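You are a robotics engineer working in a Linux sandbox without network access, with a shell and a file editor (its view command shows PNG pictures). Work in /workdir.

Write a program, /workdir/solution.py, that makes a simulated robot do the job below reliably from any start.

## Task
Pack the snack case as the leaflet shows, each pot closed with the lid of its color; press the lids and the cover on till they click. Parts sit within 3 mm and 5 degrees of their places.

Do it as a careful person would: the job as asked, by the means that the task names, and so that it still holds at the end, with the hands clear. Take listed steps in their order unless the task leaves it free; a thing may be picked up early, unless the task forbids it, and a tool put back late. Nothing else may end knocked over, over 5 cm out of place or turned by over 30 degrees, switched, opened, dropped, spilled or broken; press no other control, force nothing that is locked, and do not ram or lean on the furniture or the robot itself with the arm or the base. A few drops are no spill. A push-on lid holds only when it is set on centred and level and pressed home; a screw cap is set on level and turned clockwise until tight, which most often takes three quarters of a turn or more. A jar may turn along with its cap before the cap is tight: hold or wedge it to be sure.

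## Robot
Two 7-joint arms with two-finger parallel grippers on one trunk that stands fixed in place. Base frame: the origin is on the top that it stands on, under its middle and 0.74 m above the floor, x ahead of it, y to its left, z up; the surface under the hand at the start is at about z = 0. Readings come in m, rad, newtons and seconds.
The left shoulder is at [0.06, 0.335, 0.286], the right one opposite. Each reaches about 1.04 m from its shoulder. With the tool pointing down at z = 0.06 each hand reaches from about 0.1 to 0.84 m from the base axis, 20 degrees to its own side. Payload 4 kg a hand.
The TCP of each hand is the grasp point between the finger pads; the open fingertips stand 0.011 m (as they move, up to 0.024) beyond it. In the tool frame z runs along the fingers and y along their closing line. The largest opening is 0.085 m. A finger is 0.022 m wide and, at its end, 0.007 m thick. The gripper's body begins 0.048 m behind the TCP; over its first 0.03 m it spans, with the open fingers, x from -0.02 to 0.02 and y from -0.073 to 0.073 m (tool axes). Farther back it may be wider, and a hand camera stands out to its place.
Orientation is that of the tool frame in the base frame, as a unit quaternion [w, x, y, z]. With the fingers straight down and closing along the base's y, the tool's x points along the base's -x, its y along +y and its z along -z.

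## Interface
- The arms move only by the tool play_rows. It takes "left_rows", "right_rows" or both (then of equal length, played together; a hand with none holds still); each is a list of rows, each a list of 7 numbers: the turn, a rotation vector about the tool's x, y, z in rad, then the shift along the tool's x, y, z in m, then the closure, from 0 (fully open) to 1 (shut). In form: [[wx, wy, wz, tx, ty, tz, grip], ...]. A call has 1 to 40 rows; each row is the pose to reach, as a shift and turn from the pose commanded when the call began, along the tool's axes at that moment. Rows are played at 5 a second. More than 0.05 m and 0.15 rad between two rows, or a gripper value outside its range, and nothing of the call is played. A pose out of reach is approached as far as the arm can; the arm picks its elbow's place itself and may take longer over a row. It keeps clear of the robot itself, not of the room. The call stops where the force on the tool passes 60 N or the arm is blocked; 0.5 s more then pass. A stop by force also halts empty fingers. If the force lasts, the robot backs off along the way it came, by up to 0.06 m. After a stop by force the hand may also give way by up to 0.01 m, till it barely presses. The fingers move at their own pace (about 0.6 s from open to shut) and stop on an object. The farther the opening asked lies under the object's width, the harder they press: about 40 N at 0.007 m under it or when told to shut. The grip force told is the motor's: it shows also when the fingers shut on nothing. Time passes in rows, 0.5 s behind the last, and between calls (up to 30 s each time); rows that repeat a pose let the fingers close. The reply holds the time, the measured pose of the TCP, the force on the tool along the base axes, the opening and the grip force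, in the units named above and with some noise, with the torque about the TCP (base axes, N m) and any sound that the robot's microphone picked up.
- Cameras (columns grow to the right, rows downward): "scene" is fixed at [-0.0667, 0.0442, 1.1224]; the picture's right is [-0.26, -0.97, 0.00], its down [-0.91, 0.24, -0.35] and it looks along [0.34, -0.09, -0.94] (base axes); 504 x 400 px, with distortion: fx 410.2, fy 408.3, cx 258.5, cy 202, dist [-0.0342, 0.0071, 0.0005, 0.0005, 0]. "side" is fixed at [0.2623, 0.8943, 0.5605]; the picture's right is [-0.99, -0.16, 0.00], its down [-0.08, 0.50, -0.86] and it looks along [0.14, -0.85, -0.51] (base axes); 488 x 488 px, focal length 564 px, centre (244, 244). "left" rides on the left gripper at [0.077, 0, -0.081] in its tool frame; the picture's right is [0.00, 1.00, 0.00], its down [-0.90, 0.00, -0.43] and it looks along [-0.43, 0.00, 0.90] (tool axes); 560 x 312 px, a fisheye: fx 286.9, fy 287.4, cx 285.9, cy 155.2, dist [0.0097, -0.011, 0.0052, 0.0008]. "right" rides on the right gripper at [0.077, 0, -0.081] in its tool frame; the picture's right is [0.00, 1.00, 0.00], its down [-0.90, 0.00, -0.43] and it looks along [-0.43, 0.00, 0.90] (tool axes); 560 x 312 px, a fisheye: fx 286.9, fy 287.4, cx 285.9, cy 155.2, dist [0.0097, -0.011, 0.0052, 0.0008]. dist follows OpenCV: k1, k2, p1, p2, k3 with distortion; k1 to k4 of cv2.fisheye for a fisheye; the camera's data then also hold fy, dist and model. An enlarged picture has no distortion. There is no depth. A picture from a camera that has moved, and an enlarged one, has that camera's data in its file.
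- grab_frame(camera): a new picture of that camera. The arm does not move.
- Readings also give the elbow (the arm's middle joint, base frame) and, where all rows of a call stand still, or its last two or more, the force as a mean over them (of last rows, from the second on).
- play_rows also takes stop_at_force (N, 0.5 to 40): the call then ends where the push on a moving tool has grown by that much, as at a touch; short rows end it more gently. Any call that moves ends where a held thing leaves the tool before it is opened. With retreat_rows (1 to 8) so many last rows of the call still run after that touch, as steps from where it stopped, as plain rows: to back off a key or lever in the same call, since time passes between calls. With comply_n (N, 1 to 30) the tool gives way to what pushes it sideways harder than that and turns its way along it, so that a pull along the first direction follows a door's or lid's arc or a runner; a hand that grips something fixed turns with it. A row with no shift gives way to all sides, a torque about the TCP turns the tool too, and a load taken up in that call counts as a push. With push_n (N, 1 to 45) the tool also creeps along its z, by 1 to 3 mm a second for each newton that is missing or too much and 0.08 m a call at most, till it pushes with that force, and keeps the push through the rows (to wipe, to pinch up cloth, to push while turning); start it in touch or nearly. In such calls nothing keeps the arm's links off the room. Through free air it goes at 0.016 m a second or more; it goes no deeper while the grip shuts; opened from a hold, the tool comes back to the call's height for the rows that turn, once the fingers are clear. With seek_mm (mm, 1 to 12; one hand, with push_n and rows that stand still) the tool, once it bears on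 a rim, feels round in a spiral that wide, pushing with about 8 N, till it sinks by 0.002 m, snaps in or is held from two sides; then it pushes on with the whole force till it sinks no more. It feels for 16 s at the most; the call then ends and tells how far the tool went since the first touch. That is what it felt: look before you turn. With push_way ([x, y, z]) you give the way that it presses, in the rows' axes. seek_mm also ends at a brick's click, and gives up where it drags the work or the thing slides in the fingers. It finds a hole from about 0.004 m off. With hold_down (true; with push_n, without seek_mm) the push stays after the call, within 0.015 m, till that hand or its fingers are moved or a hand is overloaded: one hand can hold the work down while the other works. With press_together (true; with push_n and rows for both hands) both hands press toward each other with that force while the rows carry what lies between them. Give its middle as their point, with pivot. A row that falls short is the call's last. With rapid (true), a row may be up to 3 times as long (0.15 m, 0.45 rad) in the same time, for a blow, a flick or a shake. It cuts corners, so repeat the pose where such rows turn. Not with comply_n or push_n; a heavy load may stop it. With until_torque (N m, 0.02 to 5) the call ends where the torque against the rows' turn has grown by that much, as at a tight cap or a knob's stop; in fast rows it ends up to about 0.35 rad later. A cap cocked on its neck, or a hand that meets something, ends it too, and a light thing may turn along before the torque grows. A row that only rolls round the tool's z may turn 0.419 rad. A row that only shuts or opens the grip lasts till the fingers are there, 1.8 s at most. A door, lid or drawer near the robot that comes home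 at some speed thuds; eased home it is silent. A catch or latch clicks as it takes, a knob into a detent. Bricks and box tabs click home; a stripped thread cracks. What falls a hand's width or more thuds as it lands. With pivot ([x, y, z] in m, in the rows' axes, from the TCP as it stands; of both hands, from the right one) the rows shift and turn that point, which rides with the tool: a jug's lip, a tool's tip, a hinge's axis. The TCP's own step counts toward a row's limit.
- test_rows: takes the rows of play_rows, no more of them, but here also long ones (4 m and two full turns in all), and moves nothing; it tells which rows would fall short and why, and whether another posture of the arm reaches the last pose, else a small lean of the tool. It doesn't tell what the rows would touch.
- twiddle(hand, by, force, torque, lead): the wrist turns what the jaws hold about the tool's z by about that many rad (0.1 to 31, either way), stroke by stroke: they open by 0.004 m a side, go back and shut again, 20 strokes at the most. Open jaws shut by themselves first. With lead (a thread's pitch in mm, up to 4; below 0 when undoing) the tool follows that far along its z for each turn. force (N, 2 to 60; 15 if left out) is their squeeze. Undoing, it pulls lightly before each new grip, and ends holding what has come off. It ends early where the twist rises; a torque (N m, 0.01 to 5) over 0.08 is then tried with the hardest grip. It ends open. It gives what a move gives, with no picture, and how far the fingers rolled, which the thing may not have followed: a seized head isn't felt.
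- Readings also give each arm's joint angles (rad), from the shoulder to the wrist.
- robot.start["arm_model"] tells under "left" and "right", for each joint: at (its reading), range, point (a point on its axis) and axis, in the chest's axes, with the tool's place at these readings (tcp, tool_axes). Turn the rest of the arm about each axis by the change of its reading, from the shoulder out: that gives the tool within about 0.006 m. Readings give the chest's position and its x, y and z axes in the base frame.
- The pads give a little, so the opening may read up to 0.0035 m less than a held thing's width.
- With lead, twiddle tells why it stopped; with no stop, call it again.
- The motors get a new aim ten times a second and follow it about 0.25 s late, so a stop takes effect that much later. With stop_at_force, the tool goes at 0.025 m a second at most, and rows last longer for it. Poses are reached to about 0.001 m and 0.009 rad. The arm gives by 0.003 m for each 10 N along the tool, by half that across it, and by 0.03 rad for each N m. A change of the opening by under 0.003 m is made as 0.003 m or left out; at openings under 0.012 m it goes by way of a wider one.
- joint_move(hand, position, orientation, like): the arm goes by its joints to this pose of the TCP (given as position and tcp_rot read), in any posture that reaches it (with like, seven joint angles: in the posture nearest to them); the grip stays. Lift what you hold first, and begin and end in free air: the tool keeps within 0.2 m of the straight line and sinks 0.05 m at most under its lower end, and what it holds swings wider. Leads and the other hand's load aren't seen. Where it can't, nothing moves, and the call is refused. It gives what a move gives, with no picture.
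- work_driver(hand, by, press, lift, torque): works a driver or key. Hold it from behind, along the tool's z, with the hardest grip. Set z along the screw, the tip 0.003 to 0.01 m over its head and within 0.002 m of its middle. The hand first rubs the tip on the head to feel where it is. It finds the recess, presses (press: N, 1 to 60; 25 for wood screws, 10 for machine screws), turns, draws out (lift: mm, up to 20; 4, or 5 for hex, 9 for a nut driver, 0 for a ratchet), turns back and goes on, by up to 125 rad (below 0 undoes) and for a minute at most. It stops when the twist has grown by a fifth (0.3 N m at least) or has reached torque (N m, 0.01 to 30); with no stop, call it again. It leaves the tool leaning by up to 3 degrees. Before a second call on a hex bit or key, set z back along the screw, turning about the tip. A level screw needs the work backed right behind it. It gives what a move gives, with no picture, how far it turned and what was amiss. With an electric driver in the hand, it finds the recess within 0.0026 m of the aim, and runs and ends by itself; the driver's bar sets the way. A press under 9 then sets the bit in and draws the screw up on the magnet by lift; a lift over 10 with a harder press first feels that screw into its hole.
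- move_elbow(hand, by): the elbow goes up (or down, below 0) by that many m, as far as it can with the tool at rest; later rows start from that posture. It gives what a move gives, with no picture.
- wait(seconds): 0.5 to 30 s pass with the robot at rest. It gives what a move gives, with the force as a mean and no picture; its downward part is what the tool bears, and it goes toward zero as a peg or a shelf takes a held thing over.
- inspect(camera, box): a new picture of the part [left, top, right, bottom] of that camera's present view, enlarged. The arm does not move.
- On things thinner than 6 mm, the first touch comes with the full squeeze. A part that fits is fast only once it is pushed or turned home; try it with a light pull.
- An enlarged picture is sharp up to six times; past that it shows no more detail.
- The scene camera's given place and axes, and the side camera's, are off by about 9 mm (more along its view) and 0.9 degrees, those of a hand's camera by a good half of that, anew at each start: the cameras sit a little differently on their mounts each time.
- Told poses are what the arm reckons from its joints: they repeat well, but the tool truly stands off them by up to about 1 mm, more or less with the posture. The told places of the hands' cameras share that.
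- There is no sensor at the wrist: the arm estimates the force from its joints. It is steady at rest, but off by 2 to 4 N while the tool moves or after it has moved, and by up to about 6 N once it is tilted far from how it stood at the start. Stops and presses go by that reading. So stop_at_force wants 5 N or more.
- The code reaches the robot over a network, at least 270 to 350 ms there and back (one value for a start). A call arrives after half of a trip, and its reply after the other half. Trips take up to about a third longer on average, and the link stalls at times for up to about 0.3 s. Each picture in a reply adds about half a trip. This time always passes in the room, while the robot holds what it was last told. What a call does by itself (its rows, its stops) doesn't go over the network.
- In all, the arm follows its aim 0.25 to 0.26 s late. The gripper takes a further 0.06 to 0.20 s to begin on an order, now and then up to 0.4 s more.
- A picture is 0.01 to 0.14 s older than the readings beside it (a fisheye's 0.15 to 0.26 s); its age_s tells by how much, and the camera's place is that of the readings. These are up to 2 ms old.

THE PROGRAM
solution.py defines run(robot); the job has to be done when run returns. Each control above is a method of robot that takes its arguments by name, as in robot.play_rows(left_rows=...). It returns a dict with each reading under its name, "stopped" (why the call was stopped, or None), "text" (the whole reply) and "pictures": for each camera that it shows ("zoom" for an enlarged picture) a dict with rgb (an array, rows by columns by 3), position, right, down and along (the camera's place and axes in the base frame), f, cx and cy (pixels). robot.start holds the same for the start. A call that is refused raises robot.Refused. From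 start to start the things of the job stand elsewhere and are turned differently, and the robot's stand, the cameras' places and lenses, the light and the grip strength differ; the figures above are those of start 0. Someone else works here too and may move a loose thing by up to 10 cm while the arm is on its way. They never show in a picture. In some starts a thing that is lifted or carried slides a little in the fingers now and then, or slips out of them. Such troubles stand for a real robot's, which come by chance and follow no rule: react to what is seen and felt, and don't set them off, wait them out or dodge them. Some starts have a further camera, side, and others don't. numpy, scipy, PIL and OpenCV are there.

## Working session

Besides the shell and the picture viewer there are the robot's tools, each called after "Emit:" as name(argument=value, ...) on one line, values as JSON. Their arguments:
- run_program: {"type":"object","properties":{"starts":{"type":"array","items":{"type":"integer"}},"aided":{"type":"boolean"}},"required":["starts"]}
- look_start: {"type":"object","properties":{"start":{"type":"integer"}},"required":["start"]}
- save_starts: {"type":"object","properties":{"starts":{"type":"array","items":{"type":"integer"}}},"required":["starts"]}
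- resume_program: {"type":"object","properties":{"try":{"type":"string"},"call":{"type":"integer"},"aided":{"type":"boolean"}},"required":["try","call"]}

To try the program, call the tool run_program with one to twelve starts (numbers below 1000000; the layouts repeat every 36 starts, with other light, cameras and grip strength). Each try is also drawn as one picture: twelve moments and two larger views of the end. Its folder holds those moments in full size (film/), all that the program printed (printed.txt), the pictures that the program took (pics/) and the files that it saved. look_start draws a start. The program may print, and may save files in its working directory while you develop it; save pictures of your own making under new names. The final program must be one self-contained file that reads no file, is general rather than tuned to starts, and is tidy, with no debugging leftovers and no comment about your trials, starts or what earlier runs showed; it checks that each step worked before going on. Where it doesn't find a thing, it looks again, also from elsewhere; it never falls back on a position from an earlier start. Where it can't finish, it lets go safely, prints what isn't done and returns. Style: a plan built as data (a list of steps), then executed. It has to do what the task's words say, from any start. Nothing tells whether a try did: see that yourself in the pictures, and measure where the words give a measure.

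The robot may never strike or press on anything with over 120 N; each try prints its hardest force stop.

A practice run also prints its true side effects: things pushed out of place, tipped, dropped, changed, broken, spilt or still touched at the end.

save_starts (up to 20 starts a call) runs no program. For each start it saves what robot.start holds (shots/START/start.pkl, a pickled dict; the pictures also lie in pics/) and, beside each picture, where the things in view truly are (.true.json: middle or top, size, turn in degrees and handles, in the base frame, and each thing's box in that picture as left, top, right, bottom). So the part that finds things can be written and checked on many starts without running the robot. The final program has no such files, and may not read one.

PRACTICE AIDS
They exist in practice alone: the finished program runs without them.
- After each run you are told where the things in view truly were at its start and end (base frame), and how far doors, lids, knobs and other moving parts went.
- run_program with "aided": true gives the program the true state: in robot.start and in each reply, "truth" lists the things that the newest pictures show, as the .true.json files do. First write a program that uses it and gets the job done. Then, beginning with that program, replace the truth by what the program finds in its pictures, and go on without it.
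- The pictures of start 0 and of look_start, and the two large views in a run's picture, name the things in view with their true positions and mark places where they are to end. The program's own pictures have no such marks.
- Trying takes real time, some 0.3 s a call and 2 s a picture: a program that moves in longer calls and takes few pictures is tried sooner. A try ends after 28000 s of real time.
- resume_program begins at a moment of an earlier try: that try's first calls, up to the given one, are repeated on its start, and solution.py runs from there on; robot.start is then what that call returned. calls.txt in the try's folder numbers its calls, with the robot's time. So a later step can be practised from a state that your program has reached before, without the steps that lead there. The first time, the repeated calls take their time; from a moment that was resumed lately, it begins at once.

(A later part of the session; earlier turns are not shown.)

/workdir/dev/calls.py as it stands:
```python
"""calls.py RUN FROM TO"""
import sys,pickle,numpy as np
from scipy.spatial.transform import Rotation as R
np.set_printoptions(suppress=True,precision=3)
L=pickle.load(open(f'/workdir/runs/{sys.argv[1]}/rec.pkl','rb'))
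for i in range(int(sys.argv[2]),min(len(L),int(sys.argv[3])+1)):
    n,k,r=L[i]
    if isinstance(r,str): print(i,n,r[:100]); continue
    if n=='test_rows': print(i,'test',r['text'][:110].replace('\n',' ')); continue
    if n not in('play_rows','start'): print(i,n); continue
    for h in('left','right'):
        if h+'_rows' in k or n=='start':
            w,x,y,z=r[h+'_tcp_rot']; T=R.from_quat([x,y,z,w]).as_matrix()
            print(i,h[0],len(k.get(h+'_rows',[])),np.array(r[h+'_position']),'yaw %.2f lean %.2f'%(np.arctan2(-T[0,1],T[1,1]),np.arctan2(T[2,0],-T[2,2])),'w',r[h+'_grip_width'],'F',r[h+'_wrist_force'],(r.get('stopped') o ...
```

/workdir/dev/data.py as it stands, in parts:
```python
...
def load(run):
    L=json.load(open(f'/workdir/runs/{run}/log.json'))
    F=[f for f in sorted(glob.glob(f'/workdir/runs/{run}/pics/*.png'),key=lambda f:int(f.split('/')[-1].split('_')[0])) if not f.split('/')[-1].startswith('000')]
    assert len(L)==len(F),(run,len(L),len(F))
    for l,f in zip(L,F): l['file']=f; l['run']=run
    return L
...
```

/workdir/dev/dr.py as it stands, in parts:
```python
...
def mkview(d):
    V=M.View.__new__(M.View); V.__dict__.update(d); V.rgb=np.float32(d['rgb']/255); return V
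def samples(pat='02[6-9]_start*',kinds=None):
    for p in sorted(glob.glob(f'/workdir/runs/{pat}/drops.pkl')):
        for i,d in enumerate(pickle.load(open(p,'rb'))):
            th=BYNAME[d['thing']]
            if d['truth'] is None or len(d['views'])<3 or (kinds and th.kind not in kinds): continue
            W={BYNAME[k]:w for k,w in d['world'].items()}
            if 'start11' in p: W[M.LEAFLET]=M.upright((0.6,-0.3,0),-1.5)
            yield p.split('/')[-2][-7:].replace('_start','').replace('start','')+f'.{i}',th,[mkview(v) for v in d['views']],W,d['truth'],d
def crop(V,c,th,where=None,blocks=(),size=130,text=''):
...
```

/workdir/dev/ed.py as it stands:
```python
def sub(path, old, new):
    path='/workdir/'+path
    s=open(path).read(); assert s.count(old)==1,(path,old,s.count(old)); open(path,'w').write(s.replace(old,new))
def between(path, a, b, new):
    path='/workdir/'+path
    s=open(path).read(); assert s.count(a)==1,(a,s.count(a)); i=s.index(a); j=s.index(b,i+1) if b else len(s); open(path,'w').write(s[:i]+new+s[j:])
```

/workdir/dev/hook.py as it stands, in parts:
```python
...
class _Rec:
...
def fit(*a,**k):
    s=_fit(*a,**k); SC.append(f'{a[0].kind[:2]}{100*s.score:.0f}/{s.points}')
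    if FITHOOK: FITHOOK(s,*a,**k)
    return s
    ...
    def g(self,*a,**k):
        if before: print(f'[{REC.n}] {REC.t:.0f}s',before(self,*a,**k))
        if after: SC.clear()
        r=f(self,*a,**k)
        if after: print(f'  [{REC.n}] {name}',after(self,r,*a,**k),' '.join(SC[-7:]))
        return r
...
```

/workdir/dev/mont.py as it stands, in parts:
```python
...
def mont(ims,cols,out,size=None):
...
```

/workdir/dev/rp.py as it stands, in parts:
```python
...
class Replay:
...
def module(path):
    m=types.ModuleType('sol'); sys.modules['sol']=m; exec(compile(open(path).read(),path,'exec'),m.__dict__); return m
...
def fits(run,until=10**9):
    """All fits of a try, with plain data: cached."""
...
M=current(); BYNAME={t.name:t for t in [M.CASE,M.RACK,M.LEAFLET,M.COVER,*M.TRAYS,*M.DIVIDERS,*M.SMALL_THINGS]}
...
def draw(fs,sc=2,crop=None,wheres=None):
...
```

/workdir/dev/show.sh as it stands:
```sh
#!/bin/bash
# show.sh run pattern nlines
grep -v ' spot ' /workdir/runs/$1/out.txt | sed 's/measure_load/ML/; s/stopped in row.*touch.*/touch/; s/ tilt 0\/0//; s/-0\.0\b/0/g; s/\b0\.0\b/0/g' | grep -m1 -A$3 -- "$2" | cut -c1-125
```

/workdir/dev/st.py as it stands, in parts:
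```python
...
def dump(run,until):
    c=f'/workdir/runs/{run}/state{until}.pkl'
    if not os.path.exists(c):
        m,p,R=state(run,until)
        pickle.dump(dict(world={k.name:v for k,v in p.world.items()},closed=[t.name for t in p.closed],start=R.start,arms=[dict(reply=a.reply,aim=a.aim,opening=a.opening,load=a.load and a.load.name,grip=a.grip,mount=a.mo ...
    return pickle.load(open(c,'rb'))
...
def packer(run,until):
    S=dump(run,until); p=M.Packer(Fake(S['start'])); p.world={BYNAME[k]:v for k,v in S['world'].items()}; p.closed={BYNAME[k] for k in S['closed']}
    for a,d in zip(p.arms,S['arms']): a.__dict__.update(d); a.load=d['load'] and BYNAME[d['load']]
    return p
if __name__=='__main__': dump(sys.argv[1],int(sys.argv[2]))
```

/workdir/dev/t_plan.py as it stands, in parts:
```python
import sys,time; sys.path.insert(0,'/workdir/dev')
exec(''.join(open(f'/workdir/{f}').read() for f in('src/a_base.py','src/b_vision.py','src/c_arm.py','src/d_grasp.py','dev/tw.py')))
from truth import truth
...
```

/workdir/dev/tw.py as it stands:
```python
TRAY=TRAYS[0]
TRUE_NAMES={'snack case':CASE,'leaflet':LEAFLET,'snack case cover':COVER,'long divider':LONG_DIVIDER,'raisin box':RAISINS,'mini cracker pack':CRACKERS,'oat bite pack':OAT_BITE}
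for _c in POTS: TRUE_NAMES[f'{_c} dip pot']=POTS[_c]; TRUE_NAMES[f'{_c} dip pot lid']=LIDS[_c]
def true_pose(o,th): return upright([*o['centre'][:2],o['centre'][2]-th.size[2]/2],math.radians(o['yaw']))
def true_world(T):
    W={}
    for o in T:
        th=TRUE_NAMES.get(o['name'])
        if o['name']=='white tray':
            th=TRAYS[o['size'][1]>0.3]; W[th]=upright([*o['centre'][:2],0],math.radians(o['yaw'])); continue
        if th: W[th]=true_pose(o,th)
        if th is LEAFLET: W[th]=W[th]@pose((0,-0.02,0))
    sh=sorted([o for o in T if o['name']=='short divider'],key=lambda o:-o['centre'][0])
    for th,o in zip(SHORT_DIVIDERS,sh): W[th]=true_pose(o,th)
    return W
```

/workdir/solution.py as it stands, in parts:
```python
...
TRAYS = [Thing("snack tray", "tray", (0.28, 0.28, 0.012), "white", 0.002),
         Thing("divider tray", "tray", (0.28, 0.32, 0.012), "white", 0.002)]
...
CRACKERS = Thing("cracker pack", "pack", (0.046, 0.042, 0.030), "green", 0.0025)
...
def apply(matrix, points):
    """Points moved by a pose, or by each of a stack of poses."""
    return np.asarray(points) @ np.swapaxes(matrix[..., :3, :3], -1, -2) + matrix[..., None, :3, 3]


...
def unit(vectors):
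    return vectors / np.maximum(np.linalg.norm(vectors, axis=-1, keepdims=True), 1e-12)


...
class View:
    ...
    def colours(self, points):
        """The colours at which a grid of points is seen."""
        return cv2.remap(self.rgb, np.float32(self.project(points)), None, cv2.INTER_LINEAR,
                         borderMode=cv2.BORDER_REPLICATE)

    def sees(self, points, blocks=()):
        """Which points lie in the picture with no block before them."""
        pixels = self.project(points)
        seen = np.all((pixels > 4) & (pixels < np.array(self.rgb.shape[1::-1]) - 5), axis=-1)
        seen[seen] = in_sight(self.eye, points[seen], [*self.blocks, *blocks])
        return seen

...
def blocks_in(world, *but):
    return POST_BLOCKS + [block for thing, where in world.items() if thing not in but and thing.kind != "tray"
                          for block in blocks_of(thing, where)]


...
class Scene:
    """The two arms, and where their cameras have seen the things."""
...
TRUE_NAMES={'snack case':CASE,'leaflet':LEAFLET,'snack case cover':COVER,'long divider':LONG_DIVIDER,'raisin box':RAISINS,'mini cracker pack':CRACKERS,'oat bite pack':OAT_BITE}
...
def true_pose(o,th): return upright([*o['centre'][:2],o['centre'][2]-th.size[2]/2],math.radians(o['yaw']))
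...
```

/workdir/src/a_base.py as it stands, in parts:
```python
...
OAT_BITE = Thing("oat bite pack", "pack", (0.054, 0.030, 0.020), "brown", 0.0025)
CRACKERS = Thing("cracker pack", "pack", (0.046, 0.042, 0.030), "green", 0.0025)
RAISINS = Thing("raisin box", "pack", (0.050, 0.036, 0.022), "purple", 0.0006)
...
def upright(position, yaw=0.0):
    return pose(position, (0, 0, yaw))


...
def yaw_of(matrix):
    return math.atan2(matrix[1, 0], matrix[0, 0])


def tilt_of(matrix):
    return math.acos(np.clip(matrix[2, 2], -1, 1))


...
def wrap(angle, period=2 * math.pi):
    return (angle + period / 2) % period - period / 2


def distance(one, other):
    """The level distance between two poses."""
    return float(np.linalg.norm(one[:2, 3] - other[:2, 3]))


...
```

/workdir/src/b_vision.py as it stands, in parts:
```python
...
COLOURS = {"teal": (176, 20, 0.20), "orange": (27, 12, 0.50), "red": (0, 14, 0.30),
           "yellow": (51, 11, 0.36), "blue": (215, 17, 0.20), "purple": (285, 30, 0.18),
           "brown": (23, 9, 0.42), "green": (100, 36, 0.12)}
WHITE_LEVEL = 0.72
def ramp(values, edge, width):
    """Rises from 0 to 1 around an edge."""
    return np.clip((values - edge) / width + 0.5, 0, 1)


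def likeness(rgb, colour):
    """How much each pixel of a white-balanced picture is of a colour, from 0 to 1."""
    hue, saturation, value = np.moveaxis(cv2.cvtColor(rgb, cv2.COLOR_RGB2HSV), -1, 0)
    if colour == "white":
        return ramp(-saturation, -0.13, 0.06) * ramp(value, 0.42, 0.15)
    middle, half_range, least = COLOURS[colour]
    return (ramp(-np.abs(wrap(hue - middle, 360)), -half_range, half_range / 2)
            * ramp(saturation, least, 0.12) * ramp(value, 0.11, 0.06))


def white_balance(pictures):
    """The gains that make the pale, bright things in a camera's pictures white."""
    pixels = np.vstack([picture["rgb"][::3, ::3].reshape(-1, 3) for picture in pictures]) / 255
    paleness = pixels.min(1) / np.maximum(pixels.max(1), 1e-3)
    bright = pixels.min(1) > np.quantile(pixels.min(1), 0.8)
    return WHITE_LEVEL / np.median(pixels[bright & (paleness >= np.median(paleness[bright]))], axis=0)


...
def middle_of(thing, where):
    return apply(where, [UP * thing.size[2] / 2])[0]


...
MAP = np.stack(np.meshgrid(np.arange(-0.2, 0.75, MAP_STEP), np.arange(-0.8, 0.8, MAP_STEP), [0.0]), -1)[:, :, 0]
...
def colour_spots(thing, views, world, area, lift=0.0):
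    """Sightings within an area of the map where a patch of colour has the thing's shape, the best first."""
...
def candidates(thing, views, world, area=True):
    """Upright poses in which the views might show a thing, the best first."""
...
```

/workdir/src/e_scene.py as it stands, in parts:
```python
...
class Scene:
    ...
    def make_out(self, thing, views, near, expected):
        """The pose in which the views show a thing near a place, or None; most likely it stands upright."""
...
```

```bash
cd /workdir/dev; cat > e.py <<'E'
from rp import *
F=fits('029_start54')
for f in F: print(f['n'],f['by'][:40],f['thing'],np.round(1000*f['guess'][:3,3]),round(np.degrees(M.yaw_of(f['guess']))),'->',np.round(1000*f['where'][:3,3]),round(np.degrees(M.yaw_of(f['where']))),round(f['score'],2),f['points'],len(f['views']))
f=F[0]; g=F[-1]
ims=[draw([dict(f,views=[v])],1) for v in f['views'][:1]]+[draw([dict(g,views=[v])],1) for v in g['views'][2:]]
mont(ims,2,'view/m.png')
E
OMP_NUM_THREADS=1 python3 e.py
```

```text
12 fit/candidates/spot/g/calibrated snack case [ 385. -165.    0.] -87 -> [ 386. -148.    0.] -88 0.53 106 1
12 fit/candidates/spot/g/calibrated snack case [ 640. -190.    0.] -105 -> [ 620. -209.    0.] -102 0.12 53 1
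12 fit/candidates/spot/g/calibrated snack case [ 600. -180.    0.] -102 -> [ 596. -204.    0.] -102 0.08 51 1
12 fit/find_leaflet/calibrated/survey/run leaflet [ 646. -148.    0.] -90 -> [ 630. -207.    0.] -92 0.55 119 3
12 fit/find_leaflet/calibrated/survey/run leaflet [ 630. -207.    0.] -92 -> [ 630. -207.    0.] -92 0.55 119 3
24 fit/calibrated/survey/run/run snack case [ 381. -147.    0.] -88 -> [ 380. -147.    0.] -88 0.39 514 7
```

View /workdir/dev/view/m.png

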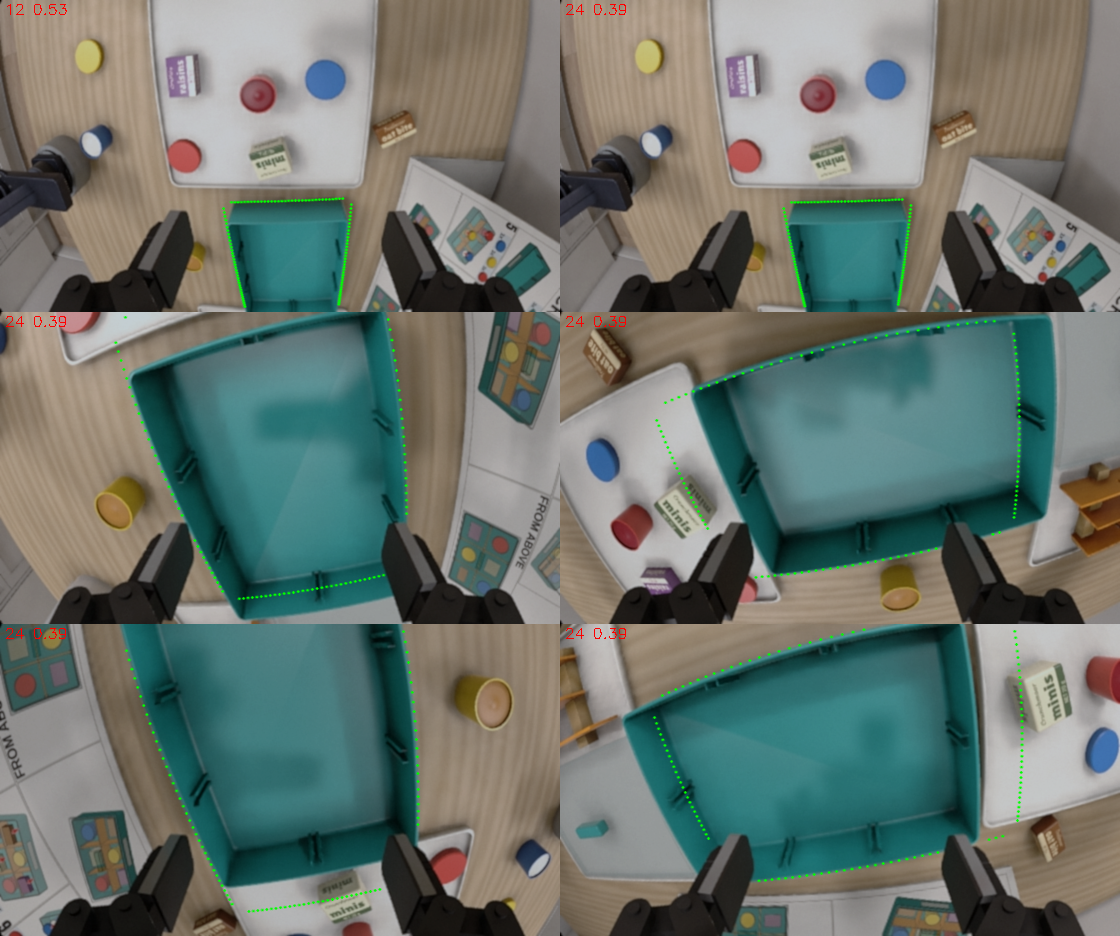

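```bash
cd /workdir/dev; ./show.sh 029_start64 '== cracker' 14;  python3 calls.py 029_start64 400 412 | cut -c1-150 | grep -v test; ./show.sh 029_start64 '\[584\] examine' 12; python3 calls.py 029_start64 584 604 | cut -c1-150 | grep -v test; ./show.sh 029_start64 '== red lid' 36
```

```text
[400] 744s == cracker pack
  [405] approach right [-2.05 -0.  ] [-0.  0. 35.] 
  [406] measure e(-1.1,0.3,0,0.6) pa42/84 pa42/84
  [408] measure e(-0.9,-0.5,0,0.6) pa45/102 pa45/102
   [412] stopped in row 8 (right hand): the held thing left the tool; the commanded pose is now the measured 
cracker pack: the right arm was held up on its way
[412] 767s !! regroup pa45/102 pa45/102
  [417] aim_camera True left [0.3  0.19 0.14] [ 1.57 -0.2 ] 
  [420] aim_camera True left [0.32 0.22 0.14] [-2.62 -0.2 ] 
  [423] aim_camera True left [0.31 0.2  0.14] [-1.05  0.1 ] 
  [424] examine !! cracker pack False  
[424] 792s !! search cracker pack
  [426] aim_camera True left [0.36 0.25 0.21] [-2.62 -0.2 ] 
  [432] aim_camera True right [ 0.36 -0.01  0.14] [ 1.57 -0.05] 
  [435] aim_camera True right [ 0.36 -0.01  0.15] [-0.78 -0.05] 
400 grab_frame
403 l 26 [0.248 0.68  0.249] yaw -1.57 lean -0.00 w 0.0849 F [1.0, -1.3, -0.8] 
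405 r 23 [0.201 0.348 0.109] yaw -2.05 lean -0.00 w 0.0505 F [0.5, -0.4, 0.2] 
406 grab_frame
407 r 8 [0.204 0.349 0.036] yaw -2.05 lean -0.00 w 0.0505 F [0.7, -1.4, 1.7] 
408 grab_frame
409 r 2 [0.204 0.35  0.036] yaw -2.05 lean -0.00 w 0.0397 F [1.3, -0.5, 1.8] 
410 r 4 [0.204 0.349 0.11 ] yaw -2.05 lean -0.00 w 0.0397 F [0.8, -0.8, 3.4] 
412 r 22 [0.303 0.215 0.11 ] yaw -1.91 lean 0.00 w 0.0363 F [-0.1, 0.1, 3.2] row 8 (right hand): the held thing left the tool; the comma
  [584] examine !! cracker pack True [0.248 0.297 0.033] e(-0.6,-0.1,-0.4,0.1) tilt 104/106 
  [589] approach right [-2.34 -0.  ] [ 5. 16. 11.] 
  [590] measure e(-0.7,0,-0.4,-0.2) tilt 104/106 pa30/54 pa26/54
  [592] measure e(-0.3,0.3,-0.4,-0.7) tilt 104/106 pa27/54 pa27/54
[594] 1311s !! hand_over right tilt 1.57
   [596] heard: thud | stopped in row 9 (right hand): the held thing left the tool; the commanded pose is now
cracker pack: the right arm was held up on its way
[596] 1314s !! regroup 
  [601] aim_camera True left [0.36 0.13 0.14] [ 0.26 -0.05] 
  [604] aim_camera True left [0.37 0.14 0.14] [-2.09 -0.05] 
  [607] aim_camera True left [0.37 0.13 0.14] [ 2.35 -0.05] 
  [610] aim_camera True left [0.25 0.09 0.14] [ 1.05 -0.05] 
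  [613] aim_camera True left [0.25 0.09 0.14] [-2.88 -0.06] 
584 grab_frame
587 l 33 [0.25 0.68 0.25] yaw -1.57 lean 0.00 w 0.0849 F [0.8, -1.7, 2.2] 
589 r 32 [0.237 0.307 0.121] yaw -2.34 lean -0.00 w 0.0505 F [-0.2, 0.0, 3.1] 
590 grab_frame
591 r 8 [0.237 0.306 0.046] yaw -2.34 lean 0.00 w 0.0505 F [-1.6, 0.7, 1.3] 
592 grab_frame
593 r 2 [0.237 0.307 0.047] yaw -2.34 lean 0.00 w 0.0279 F [-1.9, 0.4, 3.4] 
594 r 4 [0.237 0.306 0.117] yaw -2.34 lean 0.00 w 0.0279 F [-0.9, -0.1, 1.8] 
596 r 24 [0.353 0.144 0.163] yaw -2.36 lean 0.00 w 0.0239 F [-0.1, -2.1, 2.0] row 9 (right hand): the held thing left the tool; the comma
599 r 24 [ 0.269 -0.57   0.25 ] yaw 1.57 lean 0.00 w 0.0239 F [1.2, 1.3, 1.4] 
601 l 36 [0.36  0.134 0.144] yaw 0.26 lean -0.05 w 0.0849 F [1.0, 0.6, -0.5] 
602 grab_frame
604 l 33 [0.366 0.137 0.144] yaw -2.09 lean -0.05 w 0.0849 F [1.2, -1.0, -0.7] 
[306] 582s == red lid
  [308] approach right [ 2.36 -0.  ] [-0.  0. 23.] 
  [309] measure e(-0.3,0.1,-0.5,0) li35/96 li35/96
  [311] measure e(-0.4,0.4,-0.5,0) li39/92 li39/92
  [316] ML 0.4 59.3 e(1.6,0.3,-0.2,0) ca53/167 ca53/166 po37/64 po37/64 li23/86 li23/86
  [323] aim_camera True left [0.39 0.12 0.29] [-1.83 -0.5 ] 
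  [324] ML 4.3 7.5 !!e(-1.6,-2.7,-3.0,0) tilt 4/0 ca68/93 ca69/93 li30/21 li35/20
  [331] aim_camera True left [0.39 0.11 0.28] [-1.83 -0.5 ] 
  [332] ML 0.9 13.5 !!e(0.2,-1.7,-2.0,0) tilt 1/3 ca67/110 ca67/110 li36/37 li37/37
  [337] ML 0.6 12.0 e(-0.8,-1.6,-1.5,0) tilt 0/3 li29/86 li31/86
   [338] touch
  [339] has_settled ok 1.6 2.0 !!e(-1.8,-3.2,-3.5,0) tilt 0/6 li20/88 li20/88
  [342] measure e(-0.2,0.5,0.5,0) li34/96 li35/96
  [342] check stray 4.2 2.0 e(1.5,0.7,0.5,0) li34/96 li35/96
  [347] approach left [ 2.39 -0.  ] [ 0.  0. 23.] 
  [348] measure e(-0.2,-0.5,0.5,0) li38/96 li37/96
  [350] measure e(0.1,-0.6,0.5,0) li32/90 li32/90
  [355] ML 4.1 59.9 e(0.2,-1.0,1.4,0) ca56/190 ca56/190 po35/58 po36/58 li19/84 li22/88
  [360] ML 0.5 12.4 e(0.3,-0.3,0.9,0) li26/86 li26/86
   [361] touch
  [362] has_settled ok 0.7 2.0 e(0.8,-0.7,0.5,0) li28/86 li28/86
  [365] measure e(-0.1,-0.2,0.5,0) li32/96 li32/96
  [365] check stray 0.6 2.0 e(0.9,-0.6,0.5,0) li32/96 li32/96
   [369] push 15 [1.5, 0.3, 14.9] [343.6 -54.5  70.8]
   [370] heard: snap | push 25 [-0.2, 2.3, 26.6] [343.6 -54.6  69.8]
  [373] measure e(-0.2,0.1,-0.5,0) li31/96 li31/96
  [373] check e(1.1,0.1,-0.5,0) li31/96 li31/96
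  [373] press  li31/96 li31/96
[373] 686s == oat bite pack
  [378] approach right [-0.38  0.17] [-4.  0. 38.] 
  [379] measure e(-0.6,0.4,0,0.3) pa52/62 pa52/62
  [381] measure e(-0.4,0.1,0,-0.2) pa46/64 pa46/64
  [389] aim_camera True left [ 0.38 -0.16  0.24] [-2.61 -0.5 ] 
  [390] ML 0.7 67.9 e(0.2,0.3,0.9,-0.3) ca56/317 ca55/317 pa33/61 pa33/61
   [395] touch
  [397] has_settled ok 0.4 0.2 e(0,0.3,0.2,-1.0) pa23/33 pa29/36
  [400] measure e(-0.5,-0.1,0,-0.6) pa51/62 pa51/62
```

```bash
cd /workdir/dev; cat ex.py dr.py | cut -c1-260; ls ../runs/029_start64/pics | wc -l; grep -n 'examine\|aim_camera' ../runs/029_start64/out.txt | sed -n '20,400p' | awk '/examine/{print last, $0} {last=$0}' | sed 's/aim_camera True//; s/examine !! cracker pack//' | cut -c1-110 | head -24
```

```text
"""ex.py RUN...: dump the inputs of examine() of recorded tries as drops.pkl"""
from rp import *
for run in sys.argv[1:]:
    R=Replay(run,10**9); m=module(R.d+'/solution.py'); out=[]; ex=m.Scene.examine; lo=m.Scene.look_over; V=[]; T=[]
    def look(s,*a,**k):
        v=lo(s,*a,**k)
        if v: V.append(v); T.extend(m.REC.T)
        return v
    def exam(s,th,where,*a,**k):
        V.clear(); T.clear(); r=ex(s,th,where,*a,**k); c=[o for o in T if m.TRUE_NAMES.get(o['name']) is th or (o['name']=='short divider' and th in m.SHORT_DIVIDERS)]
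        o=min(c,key=lambda o:np.linalg.norm(np.array(o['centre'])-where[:3,3])) if c else dict(centre=[9,9,0],tilt=-1,yaw=0)
        vs=[dict(vars(v),rgb=np.uint8(v.rgb*255+0.5)) for v in V[-3:]]
        out.append(dict(thing=th.name,views=vs[:1]+vs,truth=o,last=where,asked=where,world={k.name:w for k,w in s.world.items() if k is not th})); return r
    m.Scene.examine=exam; m.Scene.look_over=look
    try:
        with contextlib.redirect_stdout(io.StringIO()): m.run(R)
    except Stop: pass
    pickle.dump(out,open(R.d+'/drops.pkl','wb')); print(run,len(out))
from rp import *
def mkview(d):
    V=M.View.__new__(M.View); V.__dict__.update(d); V.rgb=np.float32(d['rgb']/255); return V
def samples(pat='02[6-9]_start*',kinds=None):
    for p in sorted(glob.glob(f'/workdir/runs/{pat}/drops.pkl')):
        for i,d in enumerate(pickle.load(open(p,'rb'))):
            th=BYNAME[d['thing']]
            if d['truth'] is None or len(d['views'])<3 or (kinds and th.kind not in kinds): continue
            W={BYNAME[k]:w for k,w in d['world'].items()}
            if 'start11' in p: W[M.LEAFLET]=M.upright((0.6,-0.3,0),-1.5)
            yield p.split('/')[-2][-7:].replace('_start','').replace('start','')+f'.{i}',th,[mkview(v) for v in d['views']],W,d['truth'],d
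def crop(V,c,th,where=None,blocks=(),size=130,text=''):
    r=max(th.size)*0.75+0.005; px=r/np.linalg.norm(np.array(c)-V.eye)*V.focal[0]; uv=V.project(np.array([c]))[0]; k=size/2/px
    A=np.array([[k,0,size/2-k*uv[0]],[0,k,size/2-k*uv[1]]]); im=cv2.warpAffine((V.rgb[...,::-1]*255).astype(np.uint8),A,(size,size),flags=cv2.INTER_CUBIC)
    if where is not None:
        P,t,o,cn,_=M.outline(th,where,V.eye); seen=V.sees(P,blocks)
        for q,s in zip(V.project(P)@A[:,:2].T+A[:,2],seen):
            if s and np.abs(q).max()<1000: cv2.circle(im,(int(q[0]*16),int(q[1]*16)),8,(0,255,0),-1,cv2.LINE_AA,4)
    cv2.putText(im,text,(2,11),0,0.38,(255,0,255),1); return im
968
174:  [438]  right [ 0.37 -0.01  0.15] [-2.88 -0.05]  175:  [439]  False  
178:  [447]  right [ 0.27 -0.41  0.14] [-1.05  0.4 ]  179:  [448]  False  
187:  [480]  left [0.25 0.26 0.13] [-1.05  0.4 ]  188:  [481]  False  
191:  [492]  right [ 0.2  -0.11  0.14] [1.84 0.25]  192:  [493]  False  
197:  [513]  right [ 0.36 -0.3   0.14] [-0.78  0.1 ]  198:  [514]  False  
204:  [537]  right [ 0.28 -0.29  0.14] [-0.26  0.25]  205:  [538]  False  
212:  [556]  left [0.31 0.2  0.14] [-1.05  0.1 ]  213:  [557]  False  
218:  [571]  right [ 0.37 -0.01  0.15] [-2.88 -0.05]  219:  [572]  False  
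222:  [583]  left [0.26 0.35 0.13] [0.78 0.4 ]  223:  [584]  True [0.248 0.297 0.033] e(-0.6,-0.1,-0.4,0.1) ti
236:  [616]  left [0.25 0.09 0.14] [-0.26 -0.05]  237:  [617]  False  
242:  [628]  left [0.36 0.01 0.14] [ 2.1  -0.05]  243:  [629]  False  
248:  [646]  right [ 0.34 -0.15  0.15] [-2.88 -0.05]  249:  [647]  False  
257:  [682]  right [ 0.23 -0.13  0.14] [0.52 0.1 ]  258:  [683]  False  
262:  [694]  right [ 0.35 -0.29  0.14] [-0.79  0.1 ]  263:  [695]  False  
269:  [718]  right [ 0.28 -0.29  0.14] [-0.26  0.25]  270:  [719]  False  
279:  [743]  left [0.25 0.09 0.14] [-0.26 -0.05]  280:  [744]  False  
285:  [755]  left [0.25 0.09 0.14] [-0.   0.1]  286:  [756]  False  
289:  [764]  left [0.36 0.01 0.14] [ 2.1  -0.05]  290:  [765]  False  
294:  [779]  right [ 0.33 -0.15  0.15] [-2.62 -0.05]  295:  [780]  False  
304:  [818]  right [ 0.2  -0.11  0.14] [1.84 0.25]  305:  [819]  False  
309:  [830]  right [ 0.36 -0.27  0.15] [-0.52 -0.06]  310:  [831]  False  
316:  [854]  right [ 0.28 -0.29  0.14] [-0.27  0.25]  317:  [855]  False  
326:  [879]  left [0.25 0.09 0.14] [-0.26 -0.05]  327:  [880]  False  
332:  [894]  right [ 0.34 -0.15  0.15] [-2.88 -0.05]  333:  [895]  False  
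```

```bash
cd /workdir/dev; cat > pics.py <<'E'
"""pics.py RUN CALL...: montage of the pictures of these calls"""
from rp import *
def pic_files(run):
    R=Replay(run,0); k=0; out={}
    for i,(n,_,r) in enumerate(R.L):
        if i and isinstance(r,dict) and r.get('pictures'): out[i]=R.files[k]; k+=1
    return out
if __name__=='__main__':
    P=pic_files(sys.argv[1]); ims=[]
    for c in sys.argv[2:]:
        im=cv2.resize(cv2.imread(P[int(c)]),(420,234),interpolation=cv2.INTER_AREA); cv2.putText(im,c,(4,14),0,0.5,(0,0,255),1); ims.append(im)
    mont(ims,3,'view/m.png')
E
python3 pics.py 029_start64 418 421 424 611 614 617 750 753 756
```

```text
(no output)
```

View /workdir/dev/view/m.png

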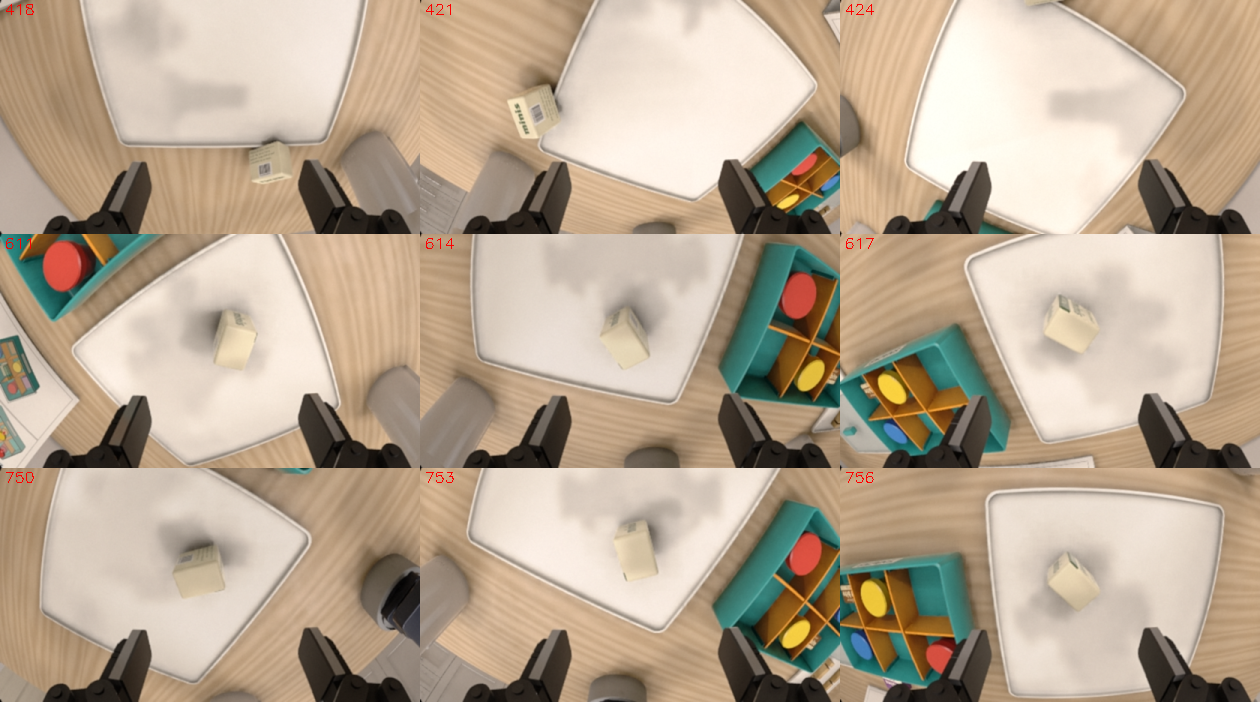

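```bash
cd /workdir/dev; sed -i 's/R=Replay(run,10\*\*9); m=module/run,_,until=run.partition(":"); R=Replay(run,int(until or 10**9)); m=module/' ex.py; time OMP_NUM_THREADS=1 timeout 570 python3 ex.py 029_start64:618
```

```text
029_start64 12
real	6m25.398s
user	6m23.781s
sys	0m0.402s
```

```bash
cd /workdir/dev; cat > e.py <<'E'
from dr import *
from st import packer
P=packer('025_start8',355); ims=[]
for n,th,V,W,o,d in samples('029_start64'):
    c=np.array(o['centre']); asked=d['asked']
    if np.linalg.norm(c[:2]-asked[:2,3])>0.15 or th.kind!='pack': continue
    V=V[1:4]; P.world=dict(W); P.missing={th:0}
    area=np.linalg.norm(M.MAP[...,:2]-asked[:2,3],axis=-1)<0.13
    print(n,np.round(1000*c),o['tilt'],'asked',np.round(1000*asked[:2,3]),'spots',[(np.round(1000*s.where[:2,3]).tolist(),round(float(s.score),2)) for s in M.colour_spots(th,V,W,area)[:3]])
    if n!='64.11': continue
    rf=M.right_way_round
    def spy(thing,views,s,blocks):
        r=rf(thing,views,s,blocks); print('  best',round(s.score,2),s.points,np.round(1000*(M.middle_of(th,s.where)-c)),round(np.degrees(M.tilt_of(s.where))),'->',round(r.score,2),r.points)
        ims.extend(crop(v,c,th,r.where,size=200) for v in views); return r
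    M.right_way_round=spy
    print(P.make_out(th,V,asked,True))
mont(ims,6,'view/m.png')
E
OMP_NUM_THREADS=1 python3 e.py
```

```text
64.1 [238. 307.  30.] 106 asked [303. 214.] spots [([215.0, 310.0], 0.06)]
64.4 [238. 307.  30.] 106 asked [220. 305.] spots [([225.0, 310.0], 0.08)]
64.8 [238. 307.  30.] 106 asked [303. 214.] spots [([215.0, 310.0], 0.05)]
64.10 [238. 307.  30.] 106 asked [220. 315.] spots [([230.0, 315.0], 0.07)]
64.11 [245. 102.  28.] 90 asked [364. 134.] spots [([335.0, 10.0], 0.05)]
  best 0.12 259 [ 107. -107.   -7.] 2 -> 0.12 258
  best 0.18 251 [ 82. -98.  17.] 23 -> 0.18 248
  best 0.18 112 [155.  32.  11.] 112 -> 0.18 112
None
```

View /workdir/dev/view/m.png

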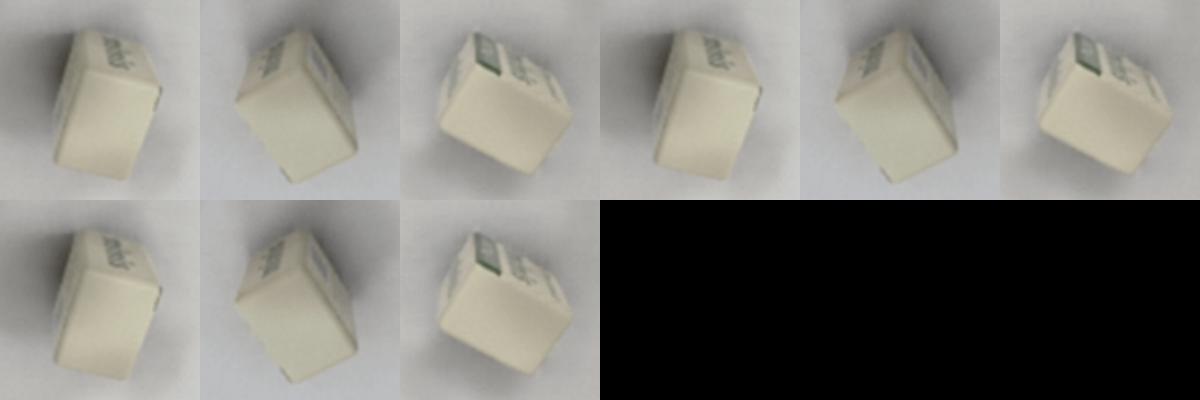

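```bash
cd /workdir/dev; cat > sv.py <<'E'
"""survey(run): the views (calibrated) and world after the survey of a try, cached"""
from rp import *
from dr import mkview
def survey(run):
    c=f'/workdir/runs/{run}/survey.pkl'
    if not os.path.exists(c):
        R=Replay(run,200); m=module(R.d+'/solution.py'); out={}
        def find(self,thing,views): out.update(views=[dict(vars(v),rgb=np.uint8(v.rgb*255+0.5)) for v in views],world={k.name:w for k,w in self.world.items()}); raise Stop
        m.Scene.find=find
        try:
            with contextlib.redirect_stdout(io.StringIO()): m.run(R)
        except Stop: pass
        T={}
        for n,k,r in R.L[:R.i+1]:
            if isinstance(r,dict):
                for o in r.get('truth') or []: T[o['name'],round(o['centre'][0],2) if 'short' in o['name'] else round(o['centre'][1],1) if 'tray' in o['name'] else 0]=o
        out['truth']=list(T.values()); pickle.dump(out,open(c,'wb'))
    S=pickle.load(open(c,'rb'))
    if 'views' not in S: return None
    return [mkview(v) for v in S['views']],{BYNAME[k]:w for k,w in S['world'].items()},S['truth']
E
cat > e.py <<'E'
from sv import *
for d in sorted(glob.glob('/workdir/runs/02[89]_*')):
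    run=os.path.basename(d); S=survey(run)
    if not S: continue
    V,W,T=S; o=[o for o in T if M.TRUE_NAMES.get(o['name']) is M.CRACKERS][0]; w=M.true_pose(o,M.CRACKERS); H=[]; TB=[]; TR=[]
    g=np.stack(np.meshgrid(np.linspace(-.35,.35,6),np.linspace(.2,.8,5)),-1).reshape(-1,2)
    tray=[M.true_pose(o,M.TRAYS[0]) for o in T if 'tray' in o['name'] and o['centre'][1]>0][0]
    for v in V:
        for s in (-1,1):
            P=M.apply(w,np.c_[np.full(30,s*.5),g]*M.CRACKERS.size)
            if M.unit(v.eye-P[0])@(s*w[:3,0])>0.3 and v.sees(P,M.blocks_in(W)).all(): H.append(cv2.cvtColor(v.colours(P[None]),cv2.COLOR_RGB2HSV)[0])
    for v in V[:3]:
        P=np.array([(x,y,0) for x in np.arange(0.15,0.55,0.02) for y in np.arange(0.52,0.7,0.02)]); P=P[v.sees(P)]
        if len(P): TB.append(cv2.cvtColor(v.colours(P[None]),cv2.COLOR_RGB2HSV)[0])
        P=M.apply(tray,[(x,y,0.005) for x in np.arange(-.12,.12,0.02) for y in np.arange(-.12,.12,0.02)]); P=P[v.sees(P)]
        if len(P): TR.append(cv2.cvtColor(v.colours(P[None]),cv2.COLOR_RGB2HSV)[0])
    f=lambda A:'none' if not A else 'h %3.0f %3.0f %3.0f s %2.0f %2.0f %2.0f'%(*np.percentile(np.vstack(A)[:,0],(15,50,85)),*100*np.percentile(np.vstack(A)[:,1],(15,50,85)))
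    print(run[-7:],'| pack',f(H),'| table',f(TB),'| tray',f(TR),flush=True)
E
OMP_NUM_THREADS=1 python3 e.py
```

```text
_start1 | pack h  46  48  51 s  9 13 14 | table h  34  35  36 s 22 23 26 | tray h  49 201 262 s  0  1 20
start10 | pack none | table h  29  30  32 s 25 26 28 | tray h  10 199 288 s  2  4 10
start12 | pack h  37  43  49 s 13 14 17 | table h  33  34  36 s 22 25 26 | tray h  10 110 240 s  0  1 18
start13 | pack h  38  41  44 s 29 32 37 | table h  33  34  36 s 24 26 29 | tray h  24  77 323 s  1  1  9
start14 | pack none | table h  32  33  35 s 23 26 28 | tray h  19 120 226 s  1  2 10
start25 | pack h  34  36  39 s 30 32 34 | table h  32  33  34 s 24 26 28 | tray h  10  71 338 s  1  2  6
start32 | pack none | table h  32  34  35 s 23 25 27 | tray h  12  75 342 s  1  1  7
_start4 | pack h  38  40  48 s 16 19 22 | table h  32  34  36 s 23 25 27 | tray h   8  51 331 s  0  1  5
_start5 | pack none | table h  34  35  36 s 23 25 28 | tray h  53 129 214 s  1  1  3
_start7 | pack h  36  38  40 s 42 46 51 | table h  34  34  36 s 22 24 25 | tray h  33 102 217 s  0  1 14
_start8 | pack h  37  39  42 s 29 32 35 | table h  33  33  34 s 23 25 27 | tray h  74 240 322 s  0  1  3
_start9 | pack h  40  41  42 s 25 31 43 | table h  33  34  35 s 23 25 28 | tray h  18  48 300 s  1  1  4
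start51 | pack h  38  47  50 s 17 20 23 | table h  35  36  37 s 23 24 27 | tray h  42  91 172 s  0  1 26
start52 | pack h  40  45  49 s 15 17 18 | table h  33  34  35 s 22 24 26 | tray h  23  59 288 s  1  1 17
start55 | pack h  37  41  46 s 16 18 20 | table h  28  32  34 s 15 23 26 | tray h  42 214 330 s  1  2  7
start56 | pack h  37  39  43 s 28 31 36 | table h  33  35  36 s 24 25 28 | tray h  25  50 218 s  1  2 21
start57 | pack h  37  39  42 s 27 43 51 | table h  33  35  36 s 23 25 27 | tray h  29 158 319 s  0  1 36
start58 | pack none | table h  34  35  36 s 23 25 27 | tray h  37  80 216 s  1  1 19
start59 | pack h  37  39  42 s 30 34 38 | table h  33  34  35 s 23 25 27 | tray h  29  79 275 s  0  1  8
start60 | pack h  38  39  40 s 26 27 28 | table h  32  33  34 s 23 25 27 | tray h  18 175 337 s  1  2  4
start62 | pack h  34  36  37 s 29 32 34 | table h  33  34  35 s 23 25 27 | tray h  15 159 249 s  0  1 15
start63 | pack h  49  51  54 s 14 15 16 | table h  32  33  34 s 22 24 26 | tray h  23 147 240 s  1  1  4
start64 | pack h  38  40  41 s 27 28 36 | table h  29  34  35 s 18 24 28 | tray h  18  59 220 s  1  2 29
```

```bash
cd /workdir/dev; cat > e.py <<'E'
from dr import *
from st import packer
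P=packer('025_start8',355); ims=[]
for n,th,V,W,o,d in samples('029_start64'):
    if n!='64.11': continue
    c=np.array(o['centre']); asked=M.upright(c+(0.003,0.003,0),0.3)
    V=V[1:4]; P.world=dict(W); P.missing={th:0}
    rf=M.right_way_round
    def spy(thing,views,s,blocks):
        r=rf(thing,views,s,blocks); print('  best',round(s.score,2),s.points,np.round(1000*(M.middle_of(th,s.where)-c)),round(np.degrees(M.tilt_of(s.where))),'->',round(r.score,2),r.points)
        ims.extend(crop(v,c,th,r.where,size=200) for v in views); return r
    M.right_way_round=spy
    print(P.make_out(th,V,asked,True))
mont(ims[-6:],6,'view/m.png')
E
OMP_NUM_THREADS=1 python3 e.py; sed -n '306,322p' ../src/b_vision.py
```

```text
  best 0.14 197 [ -52. -114.  -13.] 2 -> 0.14 197
  best 0.21 194 [  80. -109.   15.] 121 -> 0.19 193
  best 0.32 123 [  -6. -127.   -5.] 58 -> 0.32 123
  best 0.23 183 [  -6. -131.   53.] 104 -> 0.23 182
  best 0.28 167 [ 0. -0.  0.] 94 -> 0.28 167
None

def fit(thing, views, guess, spread, blocks=(), axes=np.eye(3), riders=()):
    """Fit a thing's outline to views, shifting and turning it about `axes` by about `spread` at most."""
    spread = np.array(spread, float)
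    motions = (np.kron(np.eye(2), axes) * spread)[:, spread > 0]
    parts, pivot = [(thing, np.eye(4)), *riders], middle_of(thing, guess)
    widest = spread[:3].max() + spread[3:].max() * max(thing.size) / 2
    amounts, where = np.zeros(motions.shape[1]), guess
    for stage, reach in enumerate((widest + 0.002, 0.002 + widest / 5, 0.002)):
        traces = [joined(trace(view, part, where @ place, reach, blocks) for part, place in parts) for view in views]
        edges = joined(traces)
        if edges is None:
            return Sighting(guess, 0.0, 0)
        slopes = edges.slopes(middle_of(thing, where)) @ motions
        change = best_on_grid(edges, slopes, reach) if stage == 0 else np.zeros_like(amounts)
        drifts = linalg.block_diag(*[one.outward @ view.camera[:3, :2] for one, view in zip(traces, views) if one])
        slopes = np.c_[slopes, drifts * VIEW_DRIFT * (len(views) > 1)]
```

View /workdir/dev/view/m.png

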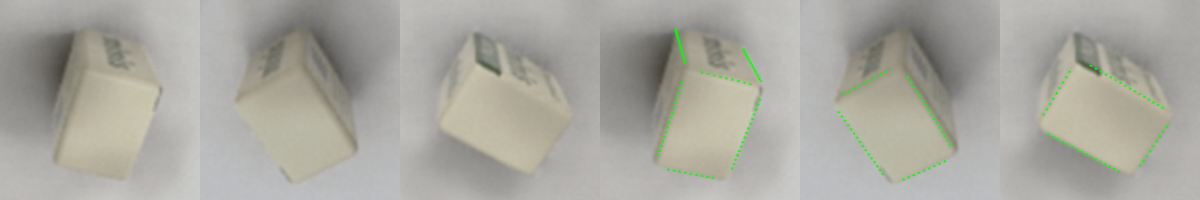

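```bash
cd /workdir/dev; python3 - <<'E'
from ed import *
sub('src/b_vision.py','''"brown": (23, 9, 0.42), "green": (100, 36, 0.12)}''','''"brown": (23, 9, 0.42), "green": (100, 36, 0.12), "cream": (56, 14, 0.11)}''')
between('src/b_vision.py','''    middle, half_range, least = COLOURS[colour]''','''def white_balance''','''    middle, half_range, least = COLOURS[colour]
    like = (ramp(-np.abs(wrap(hue - middle, 360)), -half_range, half_range / 2)
            * ramp(saturation, least, 0.12) * ramp(value, 0.11, 0.06))
    if colour == "cream":   # paler than yellow, and printed in green
        return np.minimum(like * ramp(-saturation, -0.33, 0.08) + likeness(rgb, "green"), 1)
    return like


''')
sub('src/a_base.py','0.030), "green", 0.0025)','0.030), "cream", 0.0025)')
E
cat > e.py <<'E'
from sv import *
import dataclasses
old=dataclasses.replace(M.CRACKERS,colour='green')
for d in sorted(glob.glob('/workdir/runs/02[89]_*')):
    run=os.path.basename(d); S=survey(run)
    if not S: continue
    V,W,T=S; out=run[-7:]
    for o in T:
        th=M.TRUE_NAMES.get(o['name'])
        if th is M.CRACKERS: w=M.true_pose(o,th)
        elif th and th.kind in('pot','lid','cover') or th is M.OAT_BITE: W[th]=M.true_pose(o,th)
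    for th in (old,M.CRACKERS):
        out+=' | '+' '.join(('*' if M.distance(s.where,w)<0.02 else '')+f'{100*s.score:.0f}' for s in M.colour_spots(th,V,W,True)[:4])
    print(out,' ->',[f"{100*s.score:.0f}"+('*' if M.distance(s.where,w)<0.004 else '') for s in M.candidates(M.CRACKERS,V,W)[:1]],flush=True)
E
OMP_NUM_THREADS=1 python3 e.py
```

```text
_start1 | *35 12 12 12 | *63 18 16 16  -> ['35*']
start10 | *23 7 7 7 | *35 15 12 9  -> ['37*']
start12 | *41 10 10 9 | *76 16 13 12  -> ['32']
start13 | *31 9 9 9 | *69 16 14 12  -> ['41*']
start14 | *23 6 6 4 | *60 12 10 9  -> ['37']
start25 | *15 *15 7 6 | *51 11 9 8  -> ['34*']
start32 | *27 14 14 12 | *54 19 16 16  -> ['40*']
_start4 | *30 9 9 7 | *68 16 14 13  -> ['29*']
_start5 | *36 6 6 6 | *57 17 15 12  -> ['27*']
_start7 | *26 9 9 9 | *64 16 11 11  -> ['36*']
_start8 | *12 7 5 5 | *57 12 12 10  -> ['35*']
_start9 | *30 6 4 4 | *68 11 10 8  -> ['35*']
start51 | *19 11 10 10 | *58 14 13 12  -> ['32']
start52 | *26 13 11 11 | *66 17 15 12  -> ['34']
start55 | *21 11 11 11 | *50 13 12 12  -> ['33']
start56 | *20 7 5 5 | *63 12 11 10  -> ['36*']
start57 | *26 13 12 11 | *62 18 15 13  -> ['35*']
start58 | *42 12 7 4 | *73 14 14 12  -> ['33*']
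start59 | *30 9 9 5 | *58 13 13 10  -> ['38*']
start60 | *35 9 8 8 | *58 18 14 11  -> ['37*']
start62 | *17 5 4 4 | *51 10 10 10  -> ['33*']
start63 | *28 13 12 12 | *50 16 15 13  -> ['27*']
start64 | *23 10 10 10 | *56 14 12 12  -> ['32*']
```

```bash
cd /workdir/dev; cat > e.py <<'E'
from dr import *
ims=[]
for n,th,V,W,o,d in samples(kinds=['pack']):
    c=np.array(o['centre']); V=V[1:4]
    if not any(v.sees(c[None])[0] for v in V) or n in('2.1','2.2','2.4','2.5','2.6','64.8'): continue
    g=c+np.stack(np.meshgrid(*[np.linspace(-.009,.009,5)]*3),-1).reshape(5,25,3)
    B=M.blocks_in(W); sh=[M.likeness(v.colours(g),th.colour)[v.sees(g,B)] for v in V]
    ims+= [crop(v,c,th,size=110,text=f"{n} {s.mean() if len(s) else -1:.2f}") for v,s in zip(V,sh)]
mont(ims,12,'view/m.png')
E
OMP_NUM_THREADS=1 python3 e.py
```

```text
(no output)
```

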